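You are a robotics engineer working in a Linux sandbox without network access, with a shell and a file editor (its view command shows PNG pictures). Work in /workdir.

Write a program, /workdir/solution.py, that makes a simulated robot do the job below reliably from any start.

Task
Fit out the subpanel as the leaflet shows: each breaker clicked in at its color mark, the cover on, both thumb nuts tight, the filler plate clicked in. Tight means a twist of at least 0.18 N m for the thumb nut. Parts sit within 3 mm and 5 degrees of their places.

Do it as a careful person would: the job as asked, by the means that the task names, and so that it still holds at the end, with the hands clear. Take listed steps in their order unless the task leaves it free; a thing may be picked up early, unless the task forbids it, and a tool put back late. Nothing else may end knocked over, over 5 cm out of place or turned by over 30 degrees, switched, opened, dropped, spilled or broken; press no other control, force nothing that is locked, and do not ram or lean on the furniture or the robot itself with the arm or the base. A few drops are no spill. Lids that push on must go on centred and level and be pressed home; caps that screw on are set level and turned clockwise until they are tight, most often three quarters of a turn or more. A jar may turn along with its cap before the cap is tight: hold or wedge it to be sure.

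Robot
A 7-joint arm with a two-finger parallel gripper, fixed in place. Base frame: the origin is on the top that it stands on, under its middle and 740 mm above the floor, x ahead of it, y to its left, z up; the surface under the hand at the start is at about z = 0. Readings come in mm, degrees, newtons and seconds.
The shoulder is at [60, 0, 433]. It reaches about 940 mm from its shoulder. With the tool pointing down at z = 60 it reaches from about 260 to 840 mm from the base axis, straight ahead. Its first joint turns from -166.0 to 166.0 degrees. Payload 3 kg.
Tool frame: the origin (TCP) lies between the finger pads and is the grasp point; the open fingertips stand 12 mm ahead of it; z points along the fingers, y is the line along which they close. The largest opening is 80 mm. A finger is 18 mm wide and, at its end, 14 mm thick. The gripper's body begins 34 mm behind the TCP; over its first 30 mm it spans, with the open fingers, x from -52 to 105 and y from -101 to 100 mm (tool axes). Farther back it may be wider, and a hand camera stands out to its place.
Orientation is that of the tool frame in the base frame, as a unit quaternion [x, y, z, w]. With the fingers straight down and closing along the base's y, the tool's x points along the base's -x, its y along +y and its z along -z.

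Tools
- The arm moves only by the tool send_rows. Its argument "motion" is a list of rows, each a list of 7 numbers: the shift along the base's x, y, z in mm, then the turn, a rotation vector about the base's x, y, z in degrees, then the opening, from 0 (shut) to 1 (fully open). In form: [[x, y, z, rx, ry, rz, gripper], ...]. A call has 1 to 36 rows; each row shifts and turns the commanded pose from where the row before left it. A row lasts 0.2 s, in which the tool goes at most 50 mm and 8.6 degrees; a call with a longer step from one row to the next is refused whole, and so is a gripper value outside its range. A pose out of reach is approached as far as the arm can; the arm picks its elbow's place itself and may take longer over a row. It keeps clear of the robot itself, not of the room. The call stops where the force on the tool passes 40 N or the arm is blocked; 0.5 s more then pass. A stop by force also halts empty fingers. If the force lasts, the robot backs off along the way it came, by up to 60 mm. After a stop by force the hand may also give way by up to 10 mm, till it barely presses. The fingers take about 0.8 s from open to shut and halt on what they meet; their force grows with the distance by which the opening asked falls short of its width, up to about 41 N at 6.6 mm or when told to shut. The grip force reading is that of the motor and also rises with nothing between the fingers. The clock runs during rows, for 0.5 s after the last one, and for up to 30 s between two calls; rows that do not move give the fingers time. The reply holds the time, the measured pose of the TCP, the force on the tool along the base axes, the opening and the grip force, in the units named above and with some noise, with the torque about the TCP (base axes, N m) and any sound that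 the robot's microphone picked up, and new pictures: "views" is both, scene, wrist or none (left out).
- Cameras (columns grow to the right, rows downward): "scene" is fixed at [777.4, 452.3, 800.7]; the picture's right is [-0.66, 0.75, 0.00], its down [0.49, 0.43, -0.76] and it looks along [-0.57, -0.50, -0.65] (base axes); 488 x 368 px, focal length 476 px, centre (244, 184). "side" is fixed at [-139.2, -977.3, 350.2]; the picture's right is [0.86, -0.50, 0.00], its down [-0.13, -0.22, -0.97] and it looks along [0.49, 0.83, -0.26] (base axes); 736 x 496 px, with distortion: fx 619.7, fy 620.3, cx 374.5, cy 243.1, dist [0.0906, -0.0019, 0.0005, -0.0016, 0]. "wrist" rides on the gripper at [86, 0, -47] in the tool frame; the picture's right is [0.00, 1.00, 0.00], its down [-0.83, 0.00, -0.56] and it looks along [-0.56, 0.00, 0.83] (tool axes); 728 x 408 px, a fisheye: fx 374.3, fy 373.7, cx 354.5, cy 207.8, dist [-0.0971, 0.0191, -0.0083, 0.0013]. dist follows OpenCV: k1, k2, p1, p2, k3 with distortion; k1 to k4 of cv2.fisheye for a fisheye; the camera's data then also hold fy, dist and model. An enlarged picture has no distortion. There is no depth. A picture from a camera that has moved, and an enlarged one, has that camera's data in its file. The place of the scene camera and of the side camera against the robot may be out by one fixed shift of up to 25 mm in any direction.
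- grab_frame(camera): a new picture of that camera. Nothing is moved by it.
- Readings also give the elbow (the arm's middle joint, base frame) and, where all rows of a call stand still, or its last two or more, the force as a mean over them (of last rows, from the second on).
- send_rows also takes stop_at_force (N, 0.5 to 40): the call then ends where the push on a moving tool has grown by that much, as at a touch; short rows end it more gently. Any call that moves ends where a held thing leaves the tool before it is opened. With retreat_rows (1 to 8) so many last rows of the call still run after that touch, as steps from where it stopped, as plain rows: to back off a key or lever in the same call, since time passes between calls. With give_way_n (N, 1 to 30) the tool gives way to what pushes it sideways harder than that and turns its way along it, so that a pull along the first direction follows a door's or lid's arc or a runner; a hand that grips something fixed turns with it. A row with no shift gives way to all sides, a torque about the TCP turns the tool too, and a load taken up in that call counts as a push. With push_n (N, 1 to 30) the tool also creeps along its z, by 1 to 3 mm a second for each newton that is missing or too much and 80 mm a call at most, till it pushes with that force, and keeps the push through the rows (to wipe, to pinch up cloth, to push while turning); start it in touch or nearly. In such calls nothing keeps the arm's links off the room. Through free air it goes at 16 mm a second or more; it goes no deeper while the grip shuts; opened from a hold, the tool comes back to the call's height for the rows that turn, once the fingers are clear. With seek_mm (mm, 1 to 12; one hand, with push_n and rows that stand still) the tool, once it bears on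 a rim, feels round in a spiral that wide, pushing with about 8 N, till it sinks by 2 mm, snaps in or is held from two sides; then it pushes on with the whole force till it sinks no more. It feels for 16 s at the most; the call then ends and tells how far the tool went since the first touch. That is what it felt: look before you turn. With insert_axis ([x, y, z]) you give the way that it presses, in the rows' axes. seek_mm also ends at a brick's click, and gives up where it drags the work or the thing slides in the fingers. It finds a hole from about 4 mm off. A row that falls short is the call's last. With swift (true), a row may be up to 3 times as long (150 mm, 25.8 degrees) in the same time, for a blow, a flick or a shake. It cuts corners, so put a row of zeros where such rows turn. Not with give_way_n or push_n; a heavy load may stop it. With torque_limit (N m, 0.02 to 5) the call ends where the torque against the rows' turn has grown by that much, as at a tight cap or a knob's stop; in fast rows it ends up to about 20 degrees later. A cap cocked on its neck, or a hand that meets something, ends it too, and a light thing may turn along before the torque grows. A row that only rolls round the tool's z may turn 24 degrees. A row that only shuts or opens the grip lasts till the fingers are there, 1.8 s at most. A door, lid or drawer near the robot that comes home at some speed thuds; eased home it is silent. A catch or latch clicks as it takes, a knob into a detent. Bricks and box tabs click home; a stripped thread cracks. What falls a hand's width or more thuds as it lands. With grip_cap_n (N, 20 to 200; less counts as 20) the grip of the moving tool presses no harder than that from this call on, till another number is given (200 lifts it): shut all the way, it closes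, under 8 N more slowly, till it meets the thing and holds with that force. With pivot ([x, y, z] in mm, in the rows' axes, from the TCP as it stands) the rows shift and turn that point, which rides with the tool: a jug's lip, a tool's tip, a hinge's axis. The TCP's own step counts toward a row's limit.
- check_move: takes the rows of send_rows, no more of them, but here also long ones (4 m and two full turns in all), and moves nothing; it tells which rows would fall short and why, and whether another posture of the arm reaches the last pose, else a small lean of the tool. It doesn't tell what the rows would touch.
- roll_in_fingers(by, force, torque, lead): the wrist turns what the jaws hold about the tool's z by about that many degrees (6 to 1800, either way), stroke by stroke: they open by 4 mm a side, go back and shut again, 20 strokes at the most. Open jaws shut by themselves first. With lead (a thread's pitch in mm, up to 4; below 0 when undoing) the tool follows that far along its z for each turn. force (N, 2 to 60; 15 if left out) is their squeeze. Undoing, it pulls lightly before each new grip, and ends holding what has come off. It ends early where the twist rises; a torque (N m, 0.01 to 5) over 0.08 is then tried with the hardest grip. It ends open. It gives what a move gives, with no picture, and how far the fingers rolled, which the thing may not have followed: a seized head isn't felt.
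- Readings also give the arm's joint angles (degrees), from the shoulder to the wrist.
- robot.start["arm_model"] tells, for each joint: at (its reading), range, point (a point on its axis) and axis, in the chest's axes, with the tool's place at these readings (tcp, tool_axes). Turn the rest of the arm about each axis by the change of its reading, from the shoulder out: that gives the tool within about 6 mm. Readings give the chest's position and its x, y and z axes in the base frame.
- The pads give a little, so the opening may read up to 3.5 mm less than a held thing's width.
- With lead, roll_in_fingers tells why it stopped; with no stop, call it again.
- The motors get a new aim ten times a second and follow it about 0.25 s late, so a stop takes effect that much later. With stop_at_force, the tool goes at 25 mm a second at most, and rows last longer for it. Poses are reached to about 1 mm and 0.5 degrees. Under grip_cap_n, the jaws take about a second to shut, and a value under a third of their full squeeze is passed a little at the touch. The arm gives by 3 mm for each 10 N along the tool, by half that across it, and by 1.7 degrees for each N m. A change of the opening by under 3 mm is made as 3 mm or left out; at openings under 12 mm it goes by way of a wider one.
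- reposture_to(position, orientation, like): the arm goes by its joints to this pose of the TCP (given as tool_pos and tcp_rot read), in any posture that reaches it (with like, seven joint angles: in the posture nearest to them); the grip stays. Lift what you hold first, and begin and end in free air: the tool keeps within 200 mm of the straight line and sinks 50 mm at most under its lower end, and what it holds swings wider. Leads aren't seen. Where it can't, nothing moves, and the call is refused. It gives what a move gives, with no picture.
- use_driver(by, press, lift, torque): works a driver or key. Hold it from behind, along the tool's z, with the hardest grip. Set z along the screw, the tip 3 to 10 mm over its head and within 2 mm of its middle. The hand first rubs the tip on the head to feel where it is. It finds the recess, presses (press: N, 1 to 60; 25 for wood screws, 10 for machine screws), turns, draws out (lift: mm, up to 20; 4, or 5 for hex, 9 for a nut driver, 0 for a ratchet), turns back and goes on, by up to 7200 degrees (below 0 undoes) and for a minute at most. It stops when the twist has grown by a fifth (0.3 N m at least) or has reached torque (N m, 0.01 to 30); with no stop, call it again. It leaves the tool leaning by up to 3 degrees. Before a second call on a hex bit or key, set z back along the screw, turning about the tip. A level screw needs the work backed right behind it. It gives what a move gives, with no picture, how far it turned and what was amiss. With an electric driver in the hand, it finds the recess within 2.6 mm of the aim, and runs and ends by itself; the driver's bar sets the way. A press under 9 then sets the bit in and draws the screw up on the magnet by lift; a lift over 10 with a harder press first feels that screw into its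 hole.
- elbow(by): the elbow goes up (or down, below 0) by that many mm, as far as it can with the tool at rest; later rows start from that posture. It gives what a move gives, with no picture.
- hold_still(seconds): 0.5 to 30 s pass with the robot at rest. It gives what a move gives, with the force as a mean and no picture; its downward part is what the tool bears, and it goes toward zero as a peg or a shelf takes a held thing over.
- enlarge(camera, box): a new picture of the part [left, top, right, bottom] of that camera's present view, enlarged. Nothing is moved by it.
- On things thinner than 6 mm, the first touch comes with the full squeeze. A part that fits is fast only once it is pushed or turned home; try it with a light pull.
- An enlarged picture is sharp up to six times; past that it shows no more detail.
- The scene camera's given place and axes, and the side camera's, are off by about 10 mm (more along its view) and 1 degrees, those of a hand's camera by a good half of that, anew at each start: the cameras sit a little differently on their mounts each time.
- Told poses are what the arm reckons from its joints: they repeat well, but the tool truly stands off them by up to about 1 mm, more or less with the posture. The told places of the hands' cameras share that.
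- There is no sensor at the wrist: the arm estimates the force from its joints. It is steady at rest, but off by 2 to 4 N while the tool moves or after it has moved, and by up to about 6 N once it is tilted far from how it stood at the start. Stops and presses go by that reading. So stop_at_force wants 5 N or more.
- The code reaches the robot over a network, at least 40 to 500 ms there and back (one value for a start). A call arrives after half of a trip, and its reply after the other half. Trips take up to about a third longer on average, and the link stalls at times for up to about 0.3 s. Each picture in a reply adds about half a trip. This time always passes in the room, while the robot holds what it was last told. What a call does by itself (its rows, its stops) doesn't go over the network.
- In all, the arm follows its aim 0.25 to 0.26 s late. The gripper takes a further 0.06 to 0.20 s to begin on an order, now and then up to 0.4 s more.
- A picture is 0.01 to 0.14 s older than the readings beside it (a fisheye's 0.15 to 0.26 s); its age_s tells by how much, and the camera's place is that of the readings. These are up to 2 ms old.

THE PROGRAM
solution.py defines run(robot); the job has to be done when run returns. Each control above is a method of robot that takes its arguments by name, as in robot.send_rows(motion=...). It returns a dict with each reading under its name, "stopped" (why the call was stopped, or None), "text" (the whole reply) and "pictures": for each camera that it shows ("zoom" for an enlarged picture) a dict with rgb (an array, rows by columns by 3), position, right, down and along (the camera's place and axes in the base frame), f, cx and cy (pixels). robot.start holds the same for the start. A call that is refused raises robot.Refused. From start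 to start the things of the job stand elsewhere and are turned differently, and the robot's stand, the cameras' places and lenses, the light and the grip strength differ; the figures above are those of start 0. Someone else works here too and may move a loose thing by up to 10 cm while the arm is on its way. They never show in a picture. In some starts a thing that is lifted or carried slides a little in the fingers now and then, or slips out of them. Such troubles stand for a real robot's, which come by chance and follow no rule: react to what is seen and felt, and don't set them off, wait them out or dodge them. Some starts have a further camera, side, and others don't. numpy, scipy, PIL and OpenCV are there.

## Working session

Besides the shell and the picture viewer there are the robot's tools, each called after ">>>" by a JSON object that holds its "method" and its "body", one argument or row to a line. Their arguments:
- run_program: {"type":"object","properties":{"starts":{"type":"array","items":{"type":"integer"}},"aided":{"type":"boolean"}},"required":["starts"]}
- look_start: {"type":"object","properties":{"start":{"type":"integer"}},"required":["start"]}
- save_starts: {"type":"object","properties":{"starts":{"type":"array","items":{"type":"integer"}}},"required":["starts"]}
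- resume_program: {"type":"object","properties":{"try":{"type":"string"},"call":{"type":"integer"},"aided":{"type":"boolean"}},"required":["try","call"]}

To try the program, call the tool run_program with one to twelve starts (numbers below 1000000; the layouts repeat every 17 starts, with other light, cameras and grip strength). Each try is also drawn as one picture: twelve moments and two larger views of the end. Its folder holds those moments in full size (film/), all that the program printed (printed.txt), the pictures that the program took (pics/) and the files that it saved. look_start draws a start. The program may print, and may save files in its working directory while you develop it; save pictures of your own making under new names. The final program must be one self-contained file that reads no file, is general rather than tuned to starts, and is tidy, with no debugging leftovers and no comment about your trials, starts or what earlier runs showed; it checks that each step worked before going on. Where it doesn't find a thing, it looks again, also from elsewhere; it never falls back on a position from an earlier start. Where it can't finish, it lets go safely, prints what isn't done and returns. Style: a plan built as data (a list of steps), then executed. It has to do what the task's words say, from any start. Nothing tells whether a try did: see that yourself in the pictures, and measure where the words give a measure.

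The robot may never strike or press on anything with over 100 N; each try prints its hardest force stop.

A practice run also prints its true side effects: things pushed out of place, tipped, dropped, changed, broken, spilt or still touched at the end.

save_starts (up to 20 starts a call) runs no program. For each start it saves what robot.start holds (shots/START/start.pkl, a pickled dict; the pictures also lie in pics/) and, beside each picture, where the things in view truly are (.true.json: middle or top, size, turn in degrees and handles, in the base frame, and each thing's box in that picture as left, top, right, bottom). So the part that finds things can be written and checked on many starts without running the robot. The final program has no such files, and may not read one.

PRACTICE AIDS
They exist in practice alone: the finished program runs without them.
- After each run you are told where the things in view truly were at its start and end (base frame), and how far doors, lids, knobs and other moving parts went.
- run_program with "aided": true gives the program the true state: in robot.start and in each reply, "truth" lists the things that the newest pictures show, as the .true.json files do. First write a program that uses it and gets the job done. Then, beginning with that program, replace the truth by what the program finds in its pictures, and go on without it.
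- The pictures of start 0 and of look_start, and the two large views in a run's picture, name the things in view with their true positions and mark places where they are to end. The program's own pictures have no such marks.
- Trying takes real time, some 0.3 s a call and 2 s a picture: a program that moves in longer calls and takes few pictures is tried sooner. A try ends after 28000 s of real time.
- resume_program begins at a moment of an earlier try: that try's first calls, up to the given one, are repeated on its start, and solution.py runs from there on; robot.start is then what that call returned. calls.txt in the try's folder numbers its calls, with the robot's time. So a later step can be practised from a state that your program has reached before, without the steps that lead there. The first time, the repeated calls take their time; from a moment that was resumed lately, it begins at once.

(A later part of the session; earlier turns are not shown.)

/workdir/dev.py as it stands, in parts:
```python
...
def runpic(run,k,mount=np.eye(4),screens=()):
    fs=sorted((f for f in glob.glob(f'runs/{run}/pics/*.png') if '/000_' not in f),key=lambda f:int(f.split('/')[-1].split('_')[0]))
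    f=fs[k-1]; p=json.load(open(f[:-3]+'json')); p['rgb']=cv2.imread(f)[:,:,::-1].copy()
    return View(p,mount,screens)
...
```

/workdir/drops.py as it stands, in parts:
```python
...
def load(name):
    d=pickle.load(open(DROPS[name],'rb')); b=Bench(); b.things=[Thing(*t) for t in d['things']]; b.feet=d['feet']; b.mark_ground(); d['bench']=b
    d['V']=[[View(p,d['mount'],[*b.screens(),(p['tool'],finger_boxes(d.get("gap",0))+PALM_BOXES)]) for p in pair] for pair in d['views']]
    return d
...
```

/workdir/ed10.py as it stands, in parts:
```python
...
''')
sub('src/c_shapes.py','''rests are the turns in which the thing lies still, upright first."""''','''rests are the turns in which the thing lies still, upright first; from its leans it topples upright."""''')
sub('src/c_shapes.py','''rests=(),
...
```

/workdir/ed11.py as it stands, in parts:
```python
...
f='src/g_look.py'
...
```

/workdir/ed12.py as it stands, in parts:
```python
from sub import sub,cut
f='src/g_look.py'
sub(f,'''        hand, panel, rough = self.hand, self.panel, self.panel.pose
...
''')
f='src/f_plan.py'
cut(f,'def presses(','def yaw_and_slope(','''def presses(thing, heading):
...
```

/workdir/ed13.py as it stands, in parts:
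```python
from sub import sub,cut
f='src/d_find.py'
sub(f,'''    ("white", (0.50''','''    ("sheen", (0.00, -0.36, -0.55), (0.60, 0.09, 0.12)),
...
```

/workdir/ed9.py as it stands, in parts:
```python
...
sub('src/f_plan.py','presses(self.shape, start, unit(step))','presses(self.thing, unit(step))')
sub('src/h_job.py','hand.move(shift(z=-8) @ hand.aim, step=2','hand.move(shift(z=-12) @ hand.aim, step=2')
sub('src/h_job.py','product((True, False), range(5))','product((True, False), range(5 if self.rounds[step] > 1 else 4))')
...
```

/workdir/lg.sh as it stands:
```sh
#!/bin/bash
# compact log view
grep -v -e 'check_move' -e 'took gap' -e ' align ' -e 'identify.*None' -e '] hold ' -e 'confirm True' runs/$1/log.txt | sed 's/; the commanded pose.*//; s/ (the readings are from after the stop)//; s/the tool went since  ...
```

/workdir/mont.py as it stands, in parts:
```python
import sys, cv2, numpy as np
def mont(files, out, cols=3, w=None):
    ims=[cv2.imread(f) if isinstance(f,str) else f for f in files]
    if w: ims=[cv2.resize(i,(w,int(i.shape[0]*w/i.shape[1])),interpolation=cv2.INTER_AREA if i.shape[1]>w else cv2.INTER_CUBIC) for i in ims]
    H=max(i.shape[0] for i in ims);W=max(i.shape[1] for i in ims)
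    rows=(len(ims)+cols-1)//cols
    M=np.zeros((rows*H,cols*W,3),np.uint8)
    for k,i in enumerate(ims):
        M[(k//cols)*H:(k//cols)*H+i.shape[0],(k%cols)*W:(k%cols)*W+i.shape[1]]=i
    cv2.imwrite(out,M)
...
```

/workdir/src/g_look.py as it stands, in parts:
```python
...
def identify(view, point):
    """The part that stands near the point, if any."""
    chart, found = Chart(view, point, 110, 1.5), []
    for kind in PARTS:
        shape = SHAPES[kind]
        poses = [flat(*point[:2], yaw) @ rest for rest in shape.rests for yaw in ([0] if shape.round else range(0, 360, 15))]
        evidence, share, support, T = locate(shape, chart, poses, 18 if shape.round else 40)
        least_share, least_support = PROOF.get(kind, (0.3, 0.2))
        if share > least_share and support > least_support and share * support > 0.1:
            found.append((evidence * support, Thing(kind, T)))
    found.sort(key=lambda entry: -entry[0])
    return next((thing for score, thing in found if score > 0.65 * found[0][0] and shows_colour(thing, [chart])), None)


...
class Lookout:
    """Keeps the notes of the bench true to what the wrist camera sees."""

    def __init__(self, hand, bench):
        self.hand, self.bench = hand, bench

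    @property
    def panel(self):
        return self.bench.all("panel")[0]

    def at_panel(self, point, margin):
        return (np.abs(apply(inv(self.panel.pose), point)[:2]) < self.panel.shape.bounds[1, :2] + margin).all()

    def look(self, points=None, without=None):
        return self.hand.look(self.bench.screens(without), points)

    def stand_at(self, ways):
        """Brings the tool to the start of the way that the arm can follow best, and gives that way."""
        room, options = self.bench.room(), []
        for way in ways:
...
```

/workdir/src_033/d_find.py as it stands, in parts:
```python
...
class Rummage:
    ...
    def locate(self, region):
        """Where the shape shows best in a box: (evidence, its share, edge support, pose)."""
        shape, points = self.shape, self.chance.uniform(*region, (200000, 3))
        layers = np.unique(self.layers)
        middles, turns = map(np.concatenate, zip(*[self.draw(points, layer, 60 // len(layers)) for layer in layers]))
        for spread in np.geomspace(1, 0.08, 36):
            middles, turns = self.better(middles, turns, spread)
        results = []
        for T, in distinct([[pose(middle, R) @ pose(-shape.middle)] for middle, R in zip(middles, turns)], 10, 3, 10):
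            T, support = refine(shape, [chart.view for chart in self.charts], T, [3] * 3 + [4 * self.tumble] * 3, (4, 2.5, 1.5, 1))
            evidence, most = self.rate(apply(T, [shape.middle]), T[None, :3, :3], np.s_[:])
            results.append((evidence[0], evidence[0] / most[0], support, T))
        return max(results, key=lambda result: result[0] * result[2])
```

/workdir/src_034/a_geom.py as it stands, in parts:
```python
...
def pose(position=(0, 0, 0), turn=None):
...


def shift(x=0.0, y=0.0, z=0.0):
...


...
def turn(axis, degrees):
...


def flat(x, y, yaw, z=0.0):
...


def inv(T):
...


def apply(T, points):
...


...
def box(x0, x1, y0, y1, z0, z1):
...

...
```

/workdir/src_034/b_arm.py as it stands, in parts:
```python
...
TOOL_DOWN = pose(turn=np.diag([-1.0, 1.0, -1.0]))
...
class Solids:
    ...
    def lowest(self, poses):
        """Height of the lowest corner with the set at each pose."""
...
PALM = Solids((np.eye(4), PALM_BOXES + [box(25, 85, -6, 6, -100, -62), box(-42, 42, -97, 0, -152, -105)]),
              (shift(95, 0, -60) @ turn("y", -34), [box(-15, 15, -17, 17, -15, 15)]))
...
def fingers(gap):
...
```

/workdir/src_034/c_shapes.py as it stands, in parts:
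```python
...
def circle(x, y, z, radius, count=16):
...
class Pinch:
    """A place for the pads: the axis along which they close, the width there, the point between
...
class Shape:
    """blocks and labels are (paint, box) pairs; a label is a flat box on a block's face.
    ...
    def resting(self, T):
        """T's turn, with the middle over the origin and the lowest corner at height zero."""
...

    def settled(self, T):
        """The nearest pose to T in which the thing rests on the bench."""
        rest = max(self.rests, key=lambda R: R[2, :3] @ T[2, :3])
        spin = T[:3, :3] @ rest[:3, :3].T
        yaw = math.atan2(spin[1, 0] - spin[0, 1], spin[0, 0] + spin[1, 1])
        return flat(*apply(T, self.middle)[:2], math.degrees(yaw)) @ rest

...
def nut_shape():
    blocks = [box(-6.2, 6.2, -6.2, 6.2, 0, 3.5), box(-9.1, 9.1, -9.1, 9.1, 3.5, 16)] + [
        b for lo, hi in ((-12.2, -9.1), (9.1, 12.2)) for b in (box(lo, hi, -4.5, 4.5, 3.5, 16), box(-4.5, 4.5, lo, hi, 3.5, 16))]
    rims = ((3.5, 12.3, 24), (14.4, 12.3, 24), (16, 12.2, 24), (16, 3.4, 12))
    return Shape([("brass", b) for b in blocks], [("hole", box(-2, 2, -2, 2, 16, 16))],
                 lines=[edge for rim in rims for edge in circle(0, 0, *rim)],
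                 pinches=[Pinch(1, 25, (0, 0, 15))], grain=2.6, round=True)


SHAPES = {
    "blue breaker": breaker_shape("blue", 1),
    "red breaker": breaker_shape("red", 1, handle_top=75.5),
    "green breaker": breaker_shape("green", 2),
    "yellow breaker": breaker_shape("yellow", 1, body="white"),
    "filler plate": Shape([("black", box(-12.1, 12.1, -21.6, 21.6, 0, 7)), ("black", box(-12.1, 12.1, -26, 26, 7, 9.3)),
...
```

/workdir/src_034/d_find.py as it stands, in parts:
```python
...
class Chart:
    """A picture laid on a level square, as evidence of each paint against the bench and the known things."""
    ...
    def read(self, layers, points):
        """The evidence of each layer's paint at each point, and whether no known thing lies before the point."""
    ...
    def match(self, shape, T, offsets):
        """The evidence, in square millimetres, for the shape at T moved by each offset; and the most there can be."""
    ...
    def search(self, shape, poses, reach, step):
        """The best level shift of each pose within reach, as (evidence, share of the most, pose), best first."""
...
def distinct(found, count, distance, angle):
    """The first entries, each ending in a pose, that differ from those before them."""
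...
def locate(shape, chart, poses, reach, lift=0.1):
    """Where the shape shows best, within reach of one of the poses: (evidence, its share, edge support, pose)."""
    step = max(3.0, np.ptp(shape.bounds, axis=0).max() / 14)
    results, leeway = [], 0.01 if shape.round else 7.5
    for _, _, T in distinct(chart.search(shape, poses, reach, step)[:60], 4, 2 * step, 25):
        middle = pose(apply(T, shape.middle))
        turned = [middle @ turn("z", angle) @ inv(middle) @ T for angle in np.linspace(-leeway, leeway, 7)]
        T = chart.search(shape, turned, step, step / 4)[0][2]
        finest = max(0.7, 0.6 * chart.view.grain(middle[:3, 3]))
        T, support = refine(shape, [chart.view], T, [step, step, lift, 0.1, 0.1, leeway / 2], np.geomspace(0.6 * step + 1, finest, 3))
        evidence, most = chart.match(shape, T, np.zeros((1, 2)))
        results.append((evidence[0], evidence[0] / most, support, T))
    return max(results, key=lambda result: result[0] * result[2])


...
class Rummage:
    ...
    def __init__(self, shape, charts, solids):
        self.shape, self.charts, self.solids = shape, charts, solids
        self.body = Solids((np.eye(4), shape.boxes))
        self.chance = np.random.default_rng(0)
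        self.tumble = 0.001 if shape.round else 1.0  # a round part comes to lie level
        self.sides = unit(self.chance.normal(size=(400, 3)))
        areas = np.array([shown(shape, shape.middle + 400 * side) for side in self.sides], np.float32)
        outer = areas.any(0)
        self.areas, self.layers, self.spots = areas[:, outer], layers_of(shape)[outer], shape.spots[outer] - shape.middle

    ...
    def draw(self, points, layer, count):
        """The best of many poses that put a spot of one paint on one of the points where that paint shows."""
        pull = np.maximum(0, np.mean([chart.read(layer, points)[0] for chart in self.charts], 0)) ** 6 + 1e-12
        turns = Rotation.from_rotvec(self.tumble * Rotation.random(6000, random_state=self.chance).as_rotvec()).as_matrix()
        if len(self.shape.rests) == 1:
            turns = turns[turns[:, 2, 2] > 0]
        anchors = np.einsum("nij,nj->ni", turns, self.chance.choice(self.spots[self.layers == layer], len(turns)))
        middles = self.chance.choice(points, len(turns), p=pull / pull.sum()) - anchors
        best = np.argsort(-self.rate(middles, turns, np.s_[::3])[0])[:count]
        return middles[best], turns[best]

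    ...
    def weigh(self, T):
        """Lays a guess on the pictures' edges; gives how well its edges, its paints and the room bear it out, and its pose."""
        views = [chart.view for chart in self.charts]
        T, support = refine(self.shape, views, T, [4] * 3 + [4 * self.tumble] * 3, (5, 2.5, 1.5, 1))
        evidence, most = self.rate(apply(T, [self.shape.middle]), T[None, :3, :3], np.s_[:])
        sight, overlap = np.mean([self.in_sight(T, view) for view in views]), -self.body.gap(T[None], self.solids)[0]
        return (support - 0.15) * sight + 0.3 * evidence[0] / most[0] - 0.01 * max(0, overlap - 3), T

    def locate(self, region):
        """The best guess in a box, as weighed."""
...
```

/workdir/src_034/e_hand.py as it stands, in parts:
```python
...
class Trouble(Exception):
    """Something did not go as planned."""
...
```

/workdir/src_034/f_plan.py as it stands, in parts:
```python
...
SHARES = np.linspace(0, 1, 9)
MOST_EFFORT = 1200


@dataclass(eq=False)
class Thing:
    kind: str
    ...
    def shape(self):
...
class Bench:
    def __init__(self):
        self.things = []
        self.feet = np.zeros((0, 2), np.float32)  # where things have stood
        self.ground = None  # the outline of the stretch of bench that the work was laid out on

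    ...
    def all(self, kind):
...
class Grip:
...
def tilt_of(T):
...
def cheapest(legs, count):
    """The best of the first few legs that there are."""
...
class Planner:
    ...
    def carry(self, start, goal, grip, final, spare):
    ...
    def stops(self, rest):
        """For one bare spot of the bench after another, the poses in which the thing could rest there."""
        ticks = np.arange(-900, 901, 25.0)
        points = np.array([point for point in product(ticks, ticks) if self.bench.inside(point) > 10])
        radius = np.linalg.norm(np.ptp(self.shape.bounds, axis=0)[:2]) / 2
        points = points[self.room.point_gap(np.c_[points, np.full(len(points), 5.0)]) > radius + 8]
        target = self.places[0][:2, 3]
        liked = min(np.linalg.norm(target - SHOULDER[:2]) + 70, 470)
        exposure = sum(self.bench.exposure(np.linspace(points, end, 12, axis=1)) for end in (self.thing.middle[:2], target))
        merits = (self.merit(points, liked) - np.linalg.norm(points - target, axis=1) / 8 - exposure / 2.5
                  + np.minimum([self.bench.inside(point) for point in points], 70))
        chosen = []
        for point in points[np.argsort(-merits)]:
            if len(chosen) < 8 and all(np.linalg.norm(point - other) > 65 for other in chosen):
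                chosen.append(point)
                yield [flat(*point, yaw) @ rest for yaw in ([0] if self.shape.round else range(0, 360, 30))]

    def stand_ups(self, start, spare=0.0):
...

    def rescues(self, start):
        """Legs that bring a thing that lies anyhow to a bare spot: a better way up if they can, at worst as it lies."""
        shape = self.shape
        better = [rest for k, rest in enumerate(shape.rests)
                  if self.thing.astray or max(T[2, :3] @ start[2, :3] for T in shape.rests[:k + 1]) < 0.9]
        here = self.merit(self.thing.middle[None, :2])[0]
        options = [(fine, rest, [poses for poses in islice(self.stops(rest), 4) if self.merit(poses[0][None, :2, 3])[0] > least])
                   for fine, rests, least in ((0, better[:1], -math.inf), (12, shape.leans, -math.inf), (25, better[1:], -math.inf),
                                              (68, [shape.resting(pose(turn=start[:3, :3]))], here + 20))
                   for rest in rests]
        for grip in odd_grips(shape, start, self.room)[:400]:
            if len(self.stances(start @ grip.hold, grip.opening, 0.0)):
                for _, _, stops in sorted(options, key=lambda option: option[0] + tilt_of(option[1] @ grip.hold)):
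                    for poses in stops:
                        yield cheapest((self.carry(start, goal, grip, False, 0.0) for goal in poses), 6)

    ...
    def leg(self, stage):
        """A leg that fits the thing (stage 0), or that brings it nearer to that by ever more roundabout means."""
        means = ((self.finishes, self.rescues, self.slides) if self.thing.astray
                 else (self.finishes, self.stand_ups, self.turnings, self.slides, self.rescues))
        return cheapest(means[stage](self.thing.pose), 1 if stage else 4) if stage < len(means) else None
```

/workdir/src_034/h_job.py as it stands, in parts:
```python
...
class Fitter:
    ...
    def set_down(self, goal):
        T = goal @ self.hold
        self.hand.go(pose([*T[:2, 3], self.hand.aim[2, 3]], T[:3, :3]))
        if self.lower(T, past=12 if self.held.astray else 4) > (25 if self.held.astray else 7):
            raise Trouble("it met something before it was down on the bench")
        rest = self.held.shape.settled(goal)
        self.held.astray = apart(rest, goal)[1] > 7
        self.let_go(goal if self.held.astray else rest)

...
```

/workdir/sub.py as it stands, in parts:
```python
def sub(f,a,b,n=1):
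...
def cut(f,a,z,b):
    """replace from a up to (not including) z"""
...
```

View /workdir/pics.png

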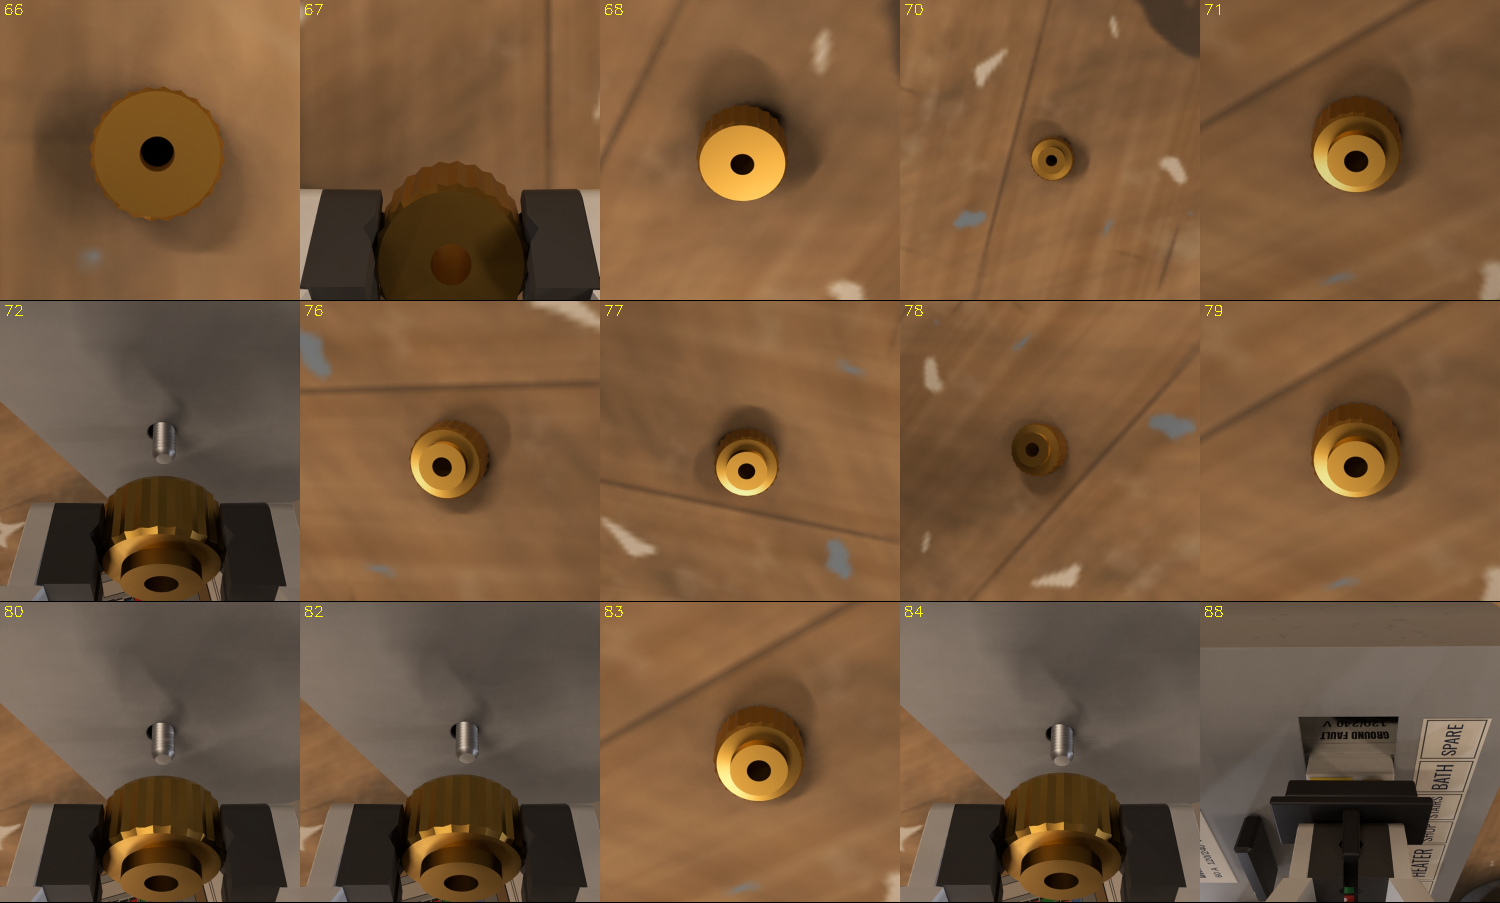

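```bash
cd /workdir; grep -n "PALM\|FINGERTIP\|def finger" -A1 src/b_arm.py | head -70; sed -n '/^class Solids/,/^[A-Za-z]/p' src/*.py | head -70; sed -n '/def hand_clearance/,/^$/p' src/b_arm.py; ls runs/034_start7000/state_* | tail -12
```

```text
15:FINGERTIP = 12.0
16-FULL_GAP = 80.0
--
213:def finger_boxes(gap):
214-    half = gap / 2
215:    one = [box(-9, 9, half, half + 14, -6, FINGERTIP), box(-10, 10, half + 5, half + 20, -16, -6),
216-           box(-11, 11, half + 5, half + 27, -34, -16)]
--
220:PALM_BOXES = [box(-22, 22, -101, 101, -62, -34), box(-32, 32, -103, 103, -100, -62),
221-              box(-53, -20, -18, 18, -83, -40)]
222:PALM = Solids((np.eye(4), PALM_BOXES + [box(25, 85, -6, 6, -100, -62), box(-42, 42, -97, 0, -152, -105)]),
223-              (shift(95, 0, -60) @ turn("y", -34), [box(-15, 15, -17, 17, -15, 15)]))
--
229:def fingers(gap):
230-    return Solids((np.eye(4), finger_boxes(gap)))
class Solids:
    """A set of oriented boxes."""

    def __init__(self, *placed):
        """Each argument is a pose and a list of boxes in its frame."""
        pairs = [(T, b) for T, boxes in placed for b in boxes]
        self.frames = np.array([T @ pose(b.mean(0)) for T, b in pairs]).reshape(-1, 4, 4)
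        self.halves = np.array([(b[1] - b[0]) / 2 for _, b in pairs]).reshape(-1, 3)

    def __add__(self, other):
        out = Solids()
        out.frames = np.concatenate([self.frames, other.frames])
        out.halves = np.concatenate([self.halves, other.halves])
        return out

    def point_gap(self, points):
        """Distance from each point to the nearest box."""
        local = np.einsum("mji,...mj->...mi", self.frames[:, :3, :3],
                          points[..., None, :] - self.frames[:, :3, 3])
        outside = np.maximum(np.abs(local) - self.halves, 0)
        return np.linalg.norm(outside, axis=-1).min(-1, initial=1e3)

    def lowest(self, poses):
        """Height of the lowest corner with the set at each pose."""
        placed = poses[:, None] @ self.frames
        drop = (np.abs(placed[..., 2, :3]) * self.halves).sum(-1)
        return (placed[..., 2, 3] - drop).min(1, initial=1e3)

    def gap(self, poses, other):
        """A lower bound of the distance to another set with this one at each pose."""
        placed = poses[:, None] @ self.frames
        far = np.einsum("mji,nkmj->nkmi", other.frames[:, :3, :3],
                        placed[:, :, None, :3, 3] - other.frames[:, :3, 3])
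        gaps = (np.linalg.norm(np.maximum(np.abs(far) - other.halves, 0), axis=-1)
                - np.linalg.norm(self.halves, axis=1)[:, None])
        n, k, m = np.nonzero(gaps < 45)
        if len(n):
            mine = np.swapaxes(placed[n, k, :3, :3], 1, 2)
            theirs = np.swapaxes(other.frames[m, :3, :3], 1, 2)
            crossed = np.cross(mine[:, :, None], theirs[:, None] + 1e-6).reshape(-1, 9, 3)
            axes = np.concatenate([mine, theirs, unit(crossed)], 1)
            offset = placed[n, k, :3, 3] - other.frames[m, :3, 3]
            reach = (np.abs(axes @ np.swapaxes(mine, 1, 2)) @ self.halves[k, :, None]
                     + np.abs(axes @ np.swapaxes(theirs, 1, 2)) @ other.halves[m, :, None])
            separation = (np.abs(axes @ offset[:, :, None]) - reach).max((1, 2))
            gaps[n, k, m] = np.where(separation > 0, np.maximum(separation, gaps[n, k, m]), separation)
        return gaps.min((1, 2), initial=1e3)


def finger_boxes(gap):
def hand_clearance(poses, hand, room):
    return np.minimum(hand.gap(poses, room), hand.lowest(poses))

runs/034_start7000/state_388.pkl
runs/034_start7000/state_39.pkl
runs/034_start7000/state_412.pkl
runs/034_start7000/state_433.pkl
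runs/034_start7000/state_453.pkl
runs/034_start7000/state_546.pkl
runs/034_start7000/state_565.pkl
runs/034_start7000/state_58.pkl
runs/034_start7000/state_584.pkl
runs/034_start7000/state_780.pkl
runs/034_start7000/state_82.pkl
runs/034_start7000/state_957.pkl
```

```bash
cd /workdir; bash lg.sh 034_start7005 170 | grep -v 'identify' | awk '/LEG the cover/{f=1} f' | cut -c1-170 | head -24; bash lg.sh 034_start7010 170 | grep -v 'identify' | awk '/LEG the cover/{f=1} f' | cut -c1-170 | head -30; grep -B6 -A2 "passed its limit" runs/034_start7005/moves.txt | cut -c1-260 | head -40; grep -B2 "passed its limit" runs/034_start7010/moves.txt runs/034_start7003/moves.txt | cut -c1-300
```

```text
[331 t670 p49] LEG the cover final cost 58 tilt 0 w 10 [320. 208.  12.] -> [ 311. -150.   92.] [ 18.  30.  24. 133. 147. -22.   0.] 0.5s
the cover: the fingers did not close on it
[343 t690 p50] RECOVER
[345 t693 p50] glance [344. 201.   0.]
[349 t700 p51] LEG the cover final cost 56 tilt 0 w 10 [319. 210.  12.] -> [ 311. -150.   92.] [  56.   30.  -30.  134. -141.  -24.  104.] 0.3s
[353 t708 p52] confirm False cover [-0.41  0.11] moved [0. 0.] [319.28 209.89  12.35] 
the cover: it is not where it was
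[353 t708 p52] RECOVER
[365 t727 p55] rummage [319. 210.] 258 3 0.41 [271.  294.2  16. ] [0.01 0.01 1.  ] 
[374 t745 p58] rummage [271. 294.] 185 3 0.55 [271.7 294.   12. ] [0.   0.01 1.  ] 
[374 t745 p58] seek cover ['cover'] -> [] [(([272., 294.,  12.]), False)]
[374 t745 p58] LEG the cover final cost 65 tilt 0 w 10 [272. 294.  12.] -> [ 311. -150.   92.] [ 35.  31.  21. 129. 153. -24.  16.] 0.6s
[392 t784 p60] lower -0.6 off [-0.5   0.84] [-1.1  1.1 -4.2]
[395 t788 p60] STEP the cover True real 2446
[395 t788 p60] LEG the left thumb nut final cost 76 tilt 0 w 25 [ 320. -707.    8.] -> [373. -45. 101.] [ -80.   61.   15.   69.  -17.   52. -152.] 0.9s
[414 t822 p62] lower -0.1 off [0.21 0.6 ] [-1.4 -0.1  0.4]
      #480 ['the torque grew by the amount asked
[480 t942 p62] roll 176 20 False 12 112.5
      #485 ['the torque grew by the amount asked
[485 t949 p62] roll 45 3 False 6 112.3
      #490 ['the torque grew by the amount asked
[490 t955 p62] roll 45 3 False 13 112.1
      #495 ['the torque grew by the amount asked
[495 t961 p62] roll 45 3 False 3 112.0
[299 t566 p43] LEG the cover final cost 57 tilt 0 w 10 [244. 104.  13.] -> [ 310. -251.   92.] [  33.   18.  -17.  155. -146.   -9.   72.] 0.4s
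[317 t600 p45] lower 11.3 off [-0.36  0.58] [-0.3 -0.6 -7.1]
      #318 ['went: [0.6, 1.8, -2.0]', 'passed its limit at 40 N
the cover: it met something hard
[318 t616 p45] RECOVER
[322 t627 p45] lower -2.3 off [0.12 0.27] [ 0.9 -0.4 -2.1]
[325 t631 p45] LEG the cover final cost 60 tilt 0 w 10 [243. 105.  13.] -> [ 310. -251.   92.] [  33.   18.  -19.  156. -143.   -9. -112.] 0.4s
[342 t662 p47] lower 0.1 off [ 0.04 -0.12] [ 0.6  1.1 -6.9]
[345 t666 p47] STEP the cover True real 2237
[345 t666 p47] LEG the left thumb nut final cost 52 tilt 0 w 25 [ 217. -599.    8.] -> [ 373. -146.  101.] [ -82.   39.    7.  110.   -8.   31. -160.] 0.6s
      #363 ['passed its limit at 40 N
the left thumb nut: it met something hard
[363 t697 p49] RECOVER
[367 t710 p49] lower 0.4 off [-0.35  0.68] [ 0.5  0.  -0.2]
[370 t714 p49] LEG the left thumb nut final cost 52 tilt 0 w 25 [ 217. -597.    8.] -> [ 373. -146.  101.] [ -85.   39.    9.  110.  -11.   31. -128.] 0.5s
[388 t742 p51] lower 0.2 off [-0.4   1.03] [ 0.4 -0.6 -1.2]
      #449 ['the torque grew by the amount asked
[449 t860 p51] roll 178 20 False 117 113.1
      #454 ['the torque grew by the amount asked
[454 t869 p51] roll 45 3 False 21 112.3
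      #459 ['the torque grew by the amount asked
[459 t876 p51] roll 45 3 False 9 112.3
      #464 ['the torque grew by the amount asked
[464 t884 p51] roll 45 3 False 18 112.2
[468 t891 p51] STEP the left thumb nut True real 3002
[468 t891 p51] LEG the right thumb nut final cost 41 tilt 0 w 25 [ 361. -626.    8.] -> [ 371. -356.  101.] [-65.  49.   0.  90.  -1.  41. -64.] 0.2s
[486 t919 p53] lower -0.3 off [ 0.78 -0.38] [-0.1 -0.4 -1.8]
      #547 ['the torque grew by the amount asked
[547 t1034 p53] roll 186 20 False 62 110.8
      #552 ['the torque grew by the amount asked
   #277 576.4 send_rows 3 [  0.   6. -45.   0.   0.   0.] {'stop_at_force': 8} -> [280.3, -196.1, 124.2] F[-0.6, 0.0, 1.6] gap 41.2 []
   #278 577.4 send_rows 1 [ 0.1  7.  -4.   0.   0.   0. ] {'stop_at_force': 8} -> [280.7, -189.2, 120.8] F[-1.1, -0.1, 0.1] gap 41.2 []
   #279 578.5 send_rows 2 [0. 0. 0. 0. 0. 0.] {} -> [280.7, -189.3, 120.8] F[-1.2, 0.2, 0.2] gap 41.2 []
   #280 579.4 send_rows 1 [-0.4  0.5 -0.7  0.2  0.2 -0.3] {'stop_at_force': 8} -> [280.4, -189.3, 119.5] F[-0.5, 0.5, 0.7] gap 41.2 []
   #281 582.9 send_rows 3 [0. 0. 0. 0. 0. 0.] {'push_n': 14, 'seek_mm': 4} -> [280.5, -189.7, 104.0] F[0.2, -0.2, 1.5] gap 41.2 ['the tool went since the first touch: [-0.7, -0.1, -0.8]', 'heard: snap', 'stopped in row 3: it sank and bears again, or is held fr
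   #282 584.2 send_rows 1 [0. 0. 0. 0. 0. 0.] {} -> [280.4, -189.7, 103.9] F[-0.5, 0.4, 2.4] gap 46.4 []
   #283 585.5 send_rows 12 [  0.   0. -22.   0.   0.   0.] {'stop_at_force': 22} -> [280.4, -189.6, 102.4] F[0.7, -0.5, 3.4] gap 46.4 ['stopped in row 3: the force on the tool passed its limit at 40 N (the readings are from after the stop); the commanded pose 
   #284 586.6 send_rows 2 [0. 0. 0. 0. 0. 0.] {} -> [280.4, -189.6, 102.4] F[0.6, -0.5, 3.5] gap 46.4 []
   #285 587.7 send_rows 1 [0. 0. 0. 0. 0. 0.] {} -> [280.4, -189.6, 102.4] F[0.4, -0.6, 3.2] gap 60.4 []
   #286 588.8 send_rows 2 [0. 0. 0. 0. 0. 0.] {} -> [280.4, -189.6, 102.4] F[0.5, -0.6, 3.3] gap 60.4 []
   #287 591.7 send_rows 4 [ 0.   0.2 70.   0.   0.   0. ] {} -> [281.0, -190.8, 102.3] F[-1.1, -0.9, 0.7] gap 60.4 ['stopped in row 2: the force on the tool passed its limit at 40 N (the readings are from after the stop); the commanded pose is now the measured
   #288 594.8 send_rows 1 [0. 0. 0. 0. 0. 0.] {} -> [281.0, -190.7, 102.3] F[-1.0, -0.5, 1.2] gap 56.4 []
   #289 596.3 reposture_to 0  {} -> [279.9, -190.0, 152.2] F[-0.3, 0.6, -0.4] gap 56.4 []
runs/034_start7010/moves.txt-   #316 599.1 send_rows 1 [-0.3  0.2  0.6 -0.1  0.1 -0.2] {'stop_at_force': 8} -> [336.7, -251.2, 126.3] F[-0.2, -0.5, -4.7] gap 10.0 []
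runs/034_start7010/moves.txt-   #317 600.4 send_rows 1 [  0.   0. -10.   0.   0.   0.] {'stop_at_force': 7.0} -> [336.6, -250.5, 120.9] F[-0.3, -0.6, -7.1] gap 10.0 ["stopped in row 1: the force on the tool changed by as much as was asked; the commanded pose now lies on the row's line, as far along 
runs/034_start7010/moves.txt:   #318 616.4 send_rows 3 [0. 0. 0. 0. 0. 0.] {'push_n': 9, 'seek_mm': 4} -> [337.0, -248.8, 107.4] F[2.3, 0.5, -1.9] gap 10.0 ['the tool went since the first touch: [0.6, 1.8, -2.0]', 'stopped in row 3: the force on the tool passed its limit at 40 N (the readings are fr
--
runs/034_start7010/moves.txt-   #361 694.7 send_rows 1 [-0.1  0.1  0.5  0.2 -0.   0.3] {'stop_at_force': 8} -> [372.8, -146.5, 123.6] F[-0.7, 0.5, -1.0] gap 24.8 []
runs/034_start7010/moves.txt-   #362 695.6 send_rows 1 [ 0.  0. -1.  0.  0.  0.] {'stop_at_force': 7.0} -> [372.7, -146.6, 122.2] F[-0.8, 0.0, -0.4] gap 24.8 []
runs/034_start7010/moves.txt:   #363 697.2 send_rows 6 [  0.   0. -10.   0.   0.   0.] {'stop_at_force': 7.0} -> [372.1, -145.2, 117.1] F[-0.7, -0.2, -1.9] gap 24.8 ['stopped in row 5: the force on the tool passed its limit at 40 N (the readings are from after the stop); the commanded pose is now th
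--
runs/034_start7003/moves.txt-   #179 354.3 send_rows 2 [ -0.4  -0.  -28.5  -0.    0.1  -0. ] {'stop_at_force': 8} -> [99.1, -301.0, 63.7] F[0.9, -0.1, 0.5] gap 56.0 []
runs/034_start7003/moves.txt-   #180 356.2 send_rows 1 [0. 0. 0. 0. 0. 0.] {} -> [99.0, -300.8, 63.8] F[0.3, -0.8, 1.2] gap 41.8 []
runs/034_start7003/moves.txt:   #181 357.7 send_rows 1 [ 0.  0. 12.  0.  0.  0.] {'stop_at_force': 16} -> [99.0, -300.1, 72.9] F[-0.1, 0.7, 0.4] gap 43.5 ['stopped in row 1: the force on the tool passed its limit at 40 N (the readings are from after the stop); the commanded pose is now the measured 
```

```bash
cd /workdir; export OMP_NUM_THREADS=1 OPENBLAS_NUM_THREADS=1; cat > n1.py <<'E'
exec(open('dev.py').read())
sh=SHAPES['thumb nut']; mid=np.array([0,0,9.75])
def rest(a): return sh.resting(turn('y',a))
def hold(phi,side,ox,oz): return pose(mid)@turn('y',phi)@turn('z',0 if side else 180)@TOOL_DOWN@shift(ox,0,oz)
def cover(H):
    P=apply(inv(H),np.c_[np.zeros((21,2)),np.linspace(4.5,15.5,21)]); return ((np.abs(P[:,0])<8.5)&(P[:,2]<11.5)&(P[:,2]>-6)).mean()*11
for a0 in (180,90):
  res=[]
  for phi,side,ox,oz in product(range(-a0-70,-a0+71,3),(0,1),range(-8,9,2),range(-14,1,1)):
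    H=hold(phi,side,ox,oz); c=cover(H)
    if c<6: continue
    G=rest(a0)@H
    if PALM.lowest(G[None])[0]<7 or fingers(39).lowest(G[None])[0]<1.8: continue
    A=np.arange(a0-110,a0,1.); Ts=np.array([RE[a] for a in A]) @H if 'RE' in globals() else None
    if Ts is None: RE={a:rest(a) for a in np.arange(-30,181,1.)}; Ts=np.array([RE[a] for a in A])@H
    ok=(PALM.lowest(Ts)>10)&(fingers(39).lowest(Ts)>1.2)
    if ok.any(): k=ok.argmax(); res.append((A[k],-c,phi,side,ox,oz,round(tilt_of(G)),round(tilt_of(Ts[k])),round(G[2,0],2)))
  for cmin in (6,8,10.5):
    print(a0,cmin,[tuple(float(round(x,1)) for x in r) for r in sorted(r for r in res if -r[1]>=cmin)[:4]])
E
python3 n1.py
```

```text
180 6 [(110.0, -8.4, -136.0, 1.0, 6.0, -9.0, 44.0, 26.0, 0.7), (110.0, -7.3, -136.0, 1.0, 6.0, -10.0, 44.0, 26.0, 0.7), (111.0, -6.8, -154.0, 0.0, -4.0, -10.0, 26.0, 43.0, -0.4), (112.0, -7.9, -154.0, 0.0, -6.0, -9.0, 26.0, 42.0, -0.4)]
180 8 [(110.0, -8.4, -136.0, 1.0, 6.0, -9.0, 44.0, 26.0, 0.7), (113.0, -8.4, -139.0, 1.0, 6.0, -9.0, 41.0, 26.0, 0.7), (116.0, -8.4, -142.0, 1.0, 6.0, -9.0, 38.0, 26.0, 0.6), (119.0, -8.4, -145.0, 1.0, 6.0, -9.0, 35.0, 26.0, 0.6)]
180 10.5 []
90 6 [(14.0, -6.3, -40.0, 1.0, 4.0, -11.0, 50.0, 26.0, 0.8), (15.0, -6.8, -40.0, 1.0, 6.0, -9.0, 50.0, 25.0, 0.8), (15.0, -6.3, -64.0, 0.0, 8.0, -11.0, 26.0, 49.0, -0.4), (16.0, -7.9, -40.0, 1.0, 6.0, -8.0, 50.0, 24.0, 0.8)]
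90 8 [(17.0, -8.9, -61.0, 0.0, 0.0, -10.0, 29.0, 44.0, -0.5), (17.0, -8.9, -43.0, 1.0, 2.0, -9.0, 47.0, 26.0, 0.7), (17.0, -8.4, -64.0, 0.0, 6.0, -10.0, 26.0, 47.0, -0.4), (17.0, -8.4, -64.0, 0.0, 6.0, -9.0, 26.0, 47.0, -0.4)]
90 10.5 [(19.0, -11.0, -43.0, 1.0, 4.0, -7.0, 47.0, 24.0, 0.7), (20.0, -11.0, -64.0, 0.0, 2.0, -9.0, 26.0, 44.0, -0.4), (20.0, -11.0, -64.0, 0.0, 2.0, -8.0, 26.0, 44.0, -0.4), (21.0, -11.0, -64.0, 0.0, 0.0, -9.0, 26.0, 43.0, -0.4)]
```

```bash
cd /workdir; export OMP_NUM_THREADS=1 OPENBLAS_NUM_THREADS=1; for r in runs/03[34]_start*; do awk '/LEG the .* thumb nut final/{f=1} /STEP|RECOVER/{f=0} f&&/lower|feel/' $r/log.txt | sed 's/.*] //; s/off.*\[.* \([-0-9. ]*\)\]$/ \1/' | tr '\n' ';' | cut -c1-150; echo; done | grep . | head -30
PYTHONPATH=. python3 - <<'E'
from sub import *
cut('src/c_shapes.py','    rims = ((3.5, 12.3, 24)','SHAPES = {','''    rims = ((0, 3.2, 12), (0, 7.7, 20), (3.5, 12.3, 24), (14.4, 12.3, 24), (16, 12.2, 24), (16, 3.4, 12))
    return Shape([("brass", b) for b in blocks], [("hole", box(-2, 2, -2, 2, z, z)) for z in (0, 16)],
                 lines=[edge for rim in rims for edge in circle(0, 0, *rim)], pinches=[Pinch(1, 25, (0, 0, 15))],
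                 rests=[turn("y", angle) for angle in (0, 90, 180)], grain=2.6, round=True)


''')
sub('src/c_shapes.py','''    def settled(self, T):''','''    def headings(self, T, step):
        """The turns about the vertical, step degrees apart, that make a difference to the thing in pose T."""
        return [0] if self.round and abs(T[2, 2]) > 0.99 else range(0, 360, step)

    def settled(self, T):''')
sub('src/d_find.py','''    results, leeway = [], 0.01 if shape.round else 7.5
    for _, _, T in distinct(chart.search(shape, poses, reach, step)[:60], 4, 2 * step, 25):
        middle = pose(apply(T, shape.middle))
''','''    results = []
    for _, _, T in distinct(chart.search(shape, poses, reach, step)[:60], 4, 2 * step, 25):
        middle, leeway = pose(apply(T, shape.middle)), 7.5 if len(shape.headings(T, 15)) > 1 else 0.01
''')
sub('src/d_find.py','''        self.tumble = 0.001 if shape.round else 1.0  # a round part comes to lie level''','''        self.tumble = np.array([0.001, 0.001, 1] if shape.round else [1, 1, 1])  # a round part does not come to lean''')
sub('src/d_find.py','''        if len(self.shape.rests) == 1:
''','''        turns = turns @ self.chance.choice(self.shape.rests, len(turns))[:, :3, :3]
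        if len(self.shape.rests) == 1:
''')
sub('src/d_find.py','[4] * 3 + [4 * self.tumble] * 3','[4, 4, 4, *4 * self.tumble]')
sub('src/f_plan.py','''MOST_EFFORT = 1200
''','''MOST_EFFORT = 1200
# The grips by which a nut on its head (180) or its rim (90) is tipped, with the palm just clear of the bench at
# both ends: the tool's tilt and roll, and its shift along its own x and z from the middle of the knurl.
TIPPING_GRIPS = {180: ((44, 0, 6, -9), (26, 180, -5, -10)), 90: ((46, 0, 4, -8), (26, 180, 2, -9))}
''')
sub('src/f_plan.py','''    @property
    def corners(self):''','''    @property
    def overturned(self):
        return self.shape.round and self.pose[2, 2] < 0.7

    @property
    def corners(self):''')
sub('src/f_plan.py','''        self.ground = None ''','''        self.spoilt = []  # points at which a thing could not be set down
        self.ground = None ''')
sub('src/f_plan.py','''        radius = np.linalg.norm(np.ptp(self.shape.bounds, axis=0)[:2]) / 2
''','''        radius = np.linalg.norm(apply(rest, corners(self.shape.bounds))[:, :2], axis=1).max()
''')
sub('src/f_plan.py','''            if len(chosen) < 8 and all(np.linalg.norm(point - other) > 65 for other in chosen):
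                chosen.append(point)
                yield [flat(*point, yaw) @ rest for yaw in ([0] if self.shape.round else range(0, 360, 30))]
''','''            if len(chosen) < 8 and all(np.linalg.norm(point - other) > 65 for other in chosen + self.bench.spoilt):
                chosen.append(point)
                yield [flat(*point, yaw) @ rest for yaw in self.shape.headings(rest, 30)]
''')
sub('src/f_plan.py','''    def rescues(self, start):''','''    def tippings(self, start):
        """Legs that tip a nut off its head or its rim, so far that it topples a quarter turn towards upright."""
        lies = 180 if start[2, 2] < -0.5 else 90
        holds = [shift(z=9.75) @ turn("y", tilt - lies) @ turn("z", roll) @ TOOL_DOWN @ shift(x, 0, z)
                 for tilt, roll, x, z in TIPPING_GRIPS[lies]]
        spins = [turn("z", yaw) for yaw in (range(0, 360, 30) if lies == 180 else [0])]
        for poses in self.stops(self.shape.resting(turn("y", lies - 68))):
            yield cheapest((self.carry(start, goal @ inv(spin), Grip(spin @ hold, self.shape.pinches[0].width), False, 0.0)
                            for hold, goal, spin in product(holds, poses, spins)), 24)

    def rescues(self, start):''')
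sub('src/f_plan.py','''        means = ((self.finishes, self.rescues, self.slides) if self.thing.astray
''','''        means = ((self.finishes, self.tippings, self.slides, self.rescues) if self.thing.overturned
                 else (self.finishes, self.rescues, self.slides) if self.thing.astray
''')
sub('src/g_look.py','''        poses = [flat(*point[:2], yaw) @ rest for rest in shape.rests for yaw in ([0] if shape.round else range(0, 360, 15))]
''','''        rests = shape.rests[:1] if shape.round else shape.rests  # which way up a nut is, only a close look tells
        poses = [flat(*point[:2], yaw) @ rest for rest in rests for yaw in shape.headings(rest, 15)]
''')
sub('src/h_job.py','''            raise Trouble("it met something before it was down on the bench")''','''            self.bench.spoilt.append(apply(goal, self.held.shape.middle)[:2])
            raise Trouble("it met something before it was down on the bench")''')
E
cat > n2.py <<'E'
exec(open('dev.py').read())
import re
sh=SHAPES['thumb nut']
def pics(run): return sorted((f for f in glob.glob(f'{run}/pics/*.png') if '/000_' not in f),key=lambda f:int(f.split('/')[-1].split('_')[0]))
for run in sys.argv[1:]:
    st=[f for f in glob.glob(run+'/state_*.pkl')]
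    if not st: continue
    mount=pickle.load(open(st[0],'rb'))['mount']
    for l in open(run+'/log.txt'):
        m=re.match(r'\[\d+ t\d+ p(\d+)\] confirm (\w+) thumb nut \[.*?\] moved \[.*?\] \[(.*?)\]',l)
        if not m: continue
        c=np.array(m[3].split(),float); v=runpic(run[5:],int(m[1]),mount)
        ch=Chart(v,c,24.4+70,24.4/110+.5); out=[]
        for rest in sh.rests:
            e,s,su,T=locate(sh,ch,[flat(*c[:2],y)@rest for y in sh.headings(rest,15)],10); out.append((e,s,su))
        print(run[-4:],m[1],m[2],' | '.join(f'{e:4.0f} {s:.2f} {su:.2f}' for e,s,su in out),'  ',*[f'{o[0]*o[2]/(out[0][0]*out[0][2]+1e-9):.2f}' for o in out[1:]],flush=True)
E
python3 n2.py runs/034_start* > /tmp/n_a.txt & python3 n2.py runs/033_start* > /tmp/n_b.txt; wait; cat /tmp/n_a.txt /tmp/n_b.txt
```

```text
[-1.1 -0.5  0.5];[-1.4  1.6 -0.3];
[ 0.4 -0.4  2.9];[-0.4 -0.1 -0.5];
[-1.7 -0.6  1.3];[-0.8  0.9 -0.1];
[-1.5 -2.2  2.4];[-1.4  1.1  1.7];
[ 1.5 -0.7  1.5];[0.5 0.2 1.4];
[ 0.5  0.3 -1.3];feel True  ;[0.1 2.1 1.7];
[ 2.7 -0.2  0.7];[ 0.8  2.2 -0.6];
[ 1.1 -1.7 -1. ];[-0.3 -1.9  2.7];
[-0.4  0.7  2.1];[1.  1.6 1.4];
[-0.4  0.8  1.6];[0.4 0.7 0.5];
[ 3.   0.9 -0.5];[ 2.6  1.8 -1.2];feel True  ;[ 2.3  2.  -2.1];feel True  ;[ 1.3  3.  -1.4];[ 3.5  2.  -1.4];feel True  -6.57;
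[-2.3 -0.4 -1.2];[ 0.3  0.3 -2.8];
[-0.7 -0.1  1.1];[-2.4 -1.4 -0.9];
[ 0.4  1.1 -0.5];[-1.   1.7 -0.1];
[-0.2  0.1  2.5];[1.  1.1 2.2];
[-1.4 -0.1  0.4];[-1.8 -0.6  0.5];
[-0.7  0.1 -2.7];[ 0.3 -2.6  1.6];
[0.9 1.2 0.4];[0.3 1.8 1.4];
[-4.4 -1.9 -0.8];[-1.6 -0.2  2. ];
[ 0.4 -0.6 -1.2];[-0.1 -0.4 -1.8];
[ 0.9 -1.8  0. ];[-0.3 -0.6  1.7];
7000 62 True  473 0.94 0.29 |  388 0.90 0.11 |  466 0.94 0.17    0.30 0.59
7000 64 True  459 0.92 0.45 |  395 0.88 0.16 |  459 0.93 0.30    0.30 0.68
7000 66 True  418 0.89 0.39 |  317 0.86 0.14 |  407 0.89 0.33    0.28 0.82
7000 68 True  465 0.91 0.52 |  407 0.91 0.22 |  474 0.93 0.35    0.37 0.68
7000 71 True  458 0.90 0.32 |  366 0.81 0.22 |  454 0.89 0.36    0.55 1.10
7000 79 True  455 0.89 0.32 |  363 0.80 0.23 |  452 0.89 0.36    0.57 1.09
7000 81 True  458 0.90 0.34 |  369 0.81 0.23 |  458 0.90 0.37    0.54 1.08
7000 83 True  452 0.89 0.36 |  358 0.79 0.23 |  459 0.90 0.37    0.51 1.05
7001 57 True  452 0.90 0.48 |  388 0.87 0.16 |  461 0.93 0.32    0.29 0.69
7001 59 True  474 0.92 0.24 |  390 0.91 0.11 |  455 0.90 0.18    0.36 0.72
7001 61 True  453 0.91 0.33 |  381 0.89 0.15 |  441 0.89 0.18    0.38 0.52
7002 44 True  468 0.91 0.53 |  390 0.89 0.20 |  474 0.92 0.35    0.32 0.66
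7002 46 True  473 0.92 0.26 |  361 0.84 0.08 |  465 0.92 0.18    0.25 0.69
7002 48 True  473 0.92 0.51 |  397 0.90 0.20 |  477 0.93 0.35    0.32 0.70
7003 60 True  466 0.92 0.40 |  400 0.91 0.14 |  475 0.94 0.28    0.30 0.73
7003 62 True  470 0.92 0.31 |  386 0.91 0.12 |  458 0.92 0.21    0.32 0.66
7003 64 True  462 0.93 0.29 |  391 0.92 0.14 |  455 0.92 0.15    0.40 0.53
7004 44 True  456 0.91 0.51 |  378 0.85 0.18 |  454 0.91 0.33    0.30 0.66
7004 46 True  473 0.92 0.33 |  389 0.90 0.16 |  482 0.94 0.21    0.39 0.65
7005 61 True  466 0.93 0.38 |  391 0.86 0.15 |  462 0.93 0.23    0.32 0.61
7005 63 True  463 0.93 0.42 |  393 0.88 0.16 |  451 0.91 0.28    0.32 0.66
7005 64 True  466 0.93 0.41 |  392 0.88 0.16 |  463 0.93 0.29    0.32 0.69
7006 50 True  462 0.93 0.37 |  360 0.85 0.13 |  458 0.92 0.24    0.27 0.63
7006 52 True  436 0.90 0.24 |  345 0.86 0.07 |  424 0.90 0.14    0.23 0.57
7006 54 True  463 0.91 0.40 |  363 0.84 0.14 |  470 0.92 0.26    0.28 0.65
7008 51 True  477 0.93 0.35 |  391 0.92 0.15 |  485 0.94 0.23    0.35 0.67
7008 53 True  465 0.93 0.35 |  378 0.89 0.13 |  466 0.94 0.24    0.31 0.68
7009 55 True  480 0.93 0.29 |  380 0.89 0.11 |  469 0.92 0.22    0.31 0.73
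7009 57 True  456 0.91 0.41 |  367 0.82 0.15 |  464 0.94 0.24    0.29 0.60
7009 59 True  435 0.89 0.27 |  353 0.90 0.09 |  425 0.90 0.15    0.27 0.56
7009 61 True  466 0.93 0.29 |  369 0.85 0.10 |  451 0.91 0.14    0.29 0.47
7010 48 True  466 0.93 0.34 |  361 0.84 0.14 |  457 0.92 0.23    0.32 0.65
7010 50 True  473 0.92 0.39 |  395 0.90 0.15 |  482 0.94 0.28    0.32 0.73
7010 52 True  463 0.93 0.36 |  387 0.91 0.15 |  453 0.92 0.20    0.34 0.54
7011 55 True  472 0.93 0.41 |  390 0.91 0.17 |  477 0.94 0.31    0.33 0.76
7011 57 True  469 0.94 0.35 |  389 0.91 0.16 |  452 0.91 0.15    0.37 0.41
6003 54 True  457 0.91 0.30 |  379 0.88 0.12 |  445 0.90 0.15    0.33 0.49
6003 56 True  415 0.86 0.22 |  317 0.83 0.10 |  409 0.87 0.17    0.33 0.76
6003 58 True  467 0.91 0.40 |  399 0.88 0.14 |  473 0.92 0.27    0.29 0.68
6006 90 True  475 0.93 0.28 |  380 0.87 0.13 |  464 0.92 0.21    0.36 0.73
6006 92 True  451 0.90 0.27 |  388 0.91 0.13 |  447 0.90 0.17    0.42 0.60
6006 94 True  449 0.92 0.28 |  359 0.92 0.11 |  446 0.94 0.19    0.31 0.70
6006 96 True  459 0.92 0.23 |  396 0.90 0.10 |  442 0.89 0.16    0.39 0.65
6008 53 True  478 0.93 0.41 |  373 0.87 0.17 |  486 0.94 0.29    0.32 0.72
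6008 56 True  470 0.94 0.32 |  393 0.92 0.13 |  467 0.94 0.16    0.34 0.48
6008 58 True  468 0.94 0.35 |  394 0.92 0.15 |  452 0.91 0.25    0.37 0.68
6011 48 True  468 0.92 0.38 |  389 0.91 0.14 |  481 0.94 0.23    0.31 0.64
6011 50 True  457 0.92 0.34 |  391 0.91 0.13 |  462 0.93 0.24    0.32 0.70
6012 44 True  481 0.93 0.50 |  392 0.88 0.20 |  490 0.95 0.33    0.33 0.68
6012 46 True  472 0.92 0.30 |  396 0.93 0.13 |  460 0.91 0.22    0.37 0.71
6012 48 True  468 0.94 0.28 |  388 0.91 0.13 |  447 0.90 0.16    0.39 0.55
6013 68 True  455 0.91 0.36 |  404 0.89 0.15 |  425 0.91 0.23    0.36 0.60
6013 70 True  455 0.91 0.36 |  394 0.91 0.14 |  443 0.89 0.23    0.34 0.62
6014 58 True  475 0.94 0.27 |  374 0.92 0.12 |  468 0.94 0.19    0.35 0.68
6014 62 True  460 0.92 0.38 |  415 0.93 0.13 |  459 0.92 0.19    0.32 0.49
6014 64 True  415 0.88 0.31 |  316 0.86 0.10 |  405 0.89 0.25    0.26 0.79
6014 68 True  452 0.90 0.45 |  365 0.85 0.18 |  445 0.90 0.31    0.32 0.67
6015 53 True  451 0.90 0.50 |  377 0.86 0.18 |  460 0.93 0.33    0.30 0.68
6015 55 True  477 0.93 0.24 |  383 0.88 0.09 |  467 0.92 0.18    0.28 0.74
6015 58 True  444 0.89 0.53 |  363 0.84 0.20 |  452 0.91 0.35    0.31 0.68
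6016 46 True  454 0.90 0.53 |  389 0.90 0.21 |  463 0.91 0.35    0.34 0.67
6016 48 True  478 0.94 0.33 |  396 0.91 0.13 |  470 0.93 0.18    0.33 0.56
6016 50 True  458 0.91 0.50 |  355 0.83 0.22 |  466 0.92 0.35    0.34 0.71
6017 59 True  475 0.93 0.40 |  393 0.91 0.17 |  479 0.94 0.29    0.35 0.72
6017 61 True  472 0.93 0.30 |  388 0.91 0.14 |  470 0.94 0.19    0.38 0.63
6017 63 True  470 0.94 0.31 |  392 0.92 0.14 |  444 0.90 0.18    0.38 0.55
```

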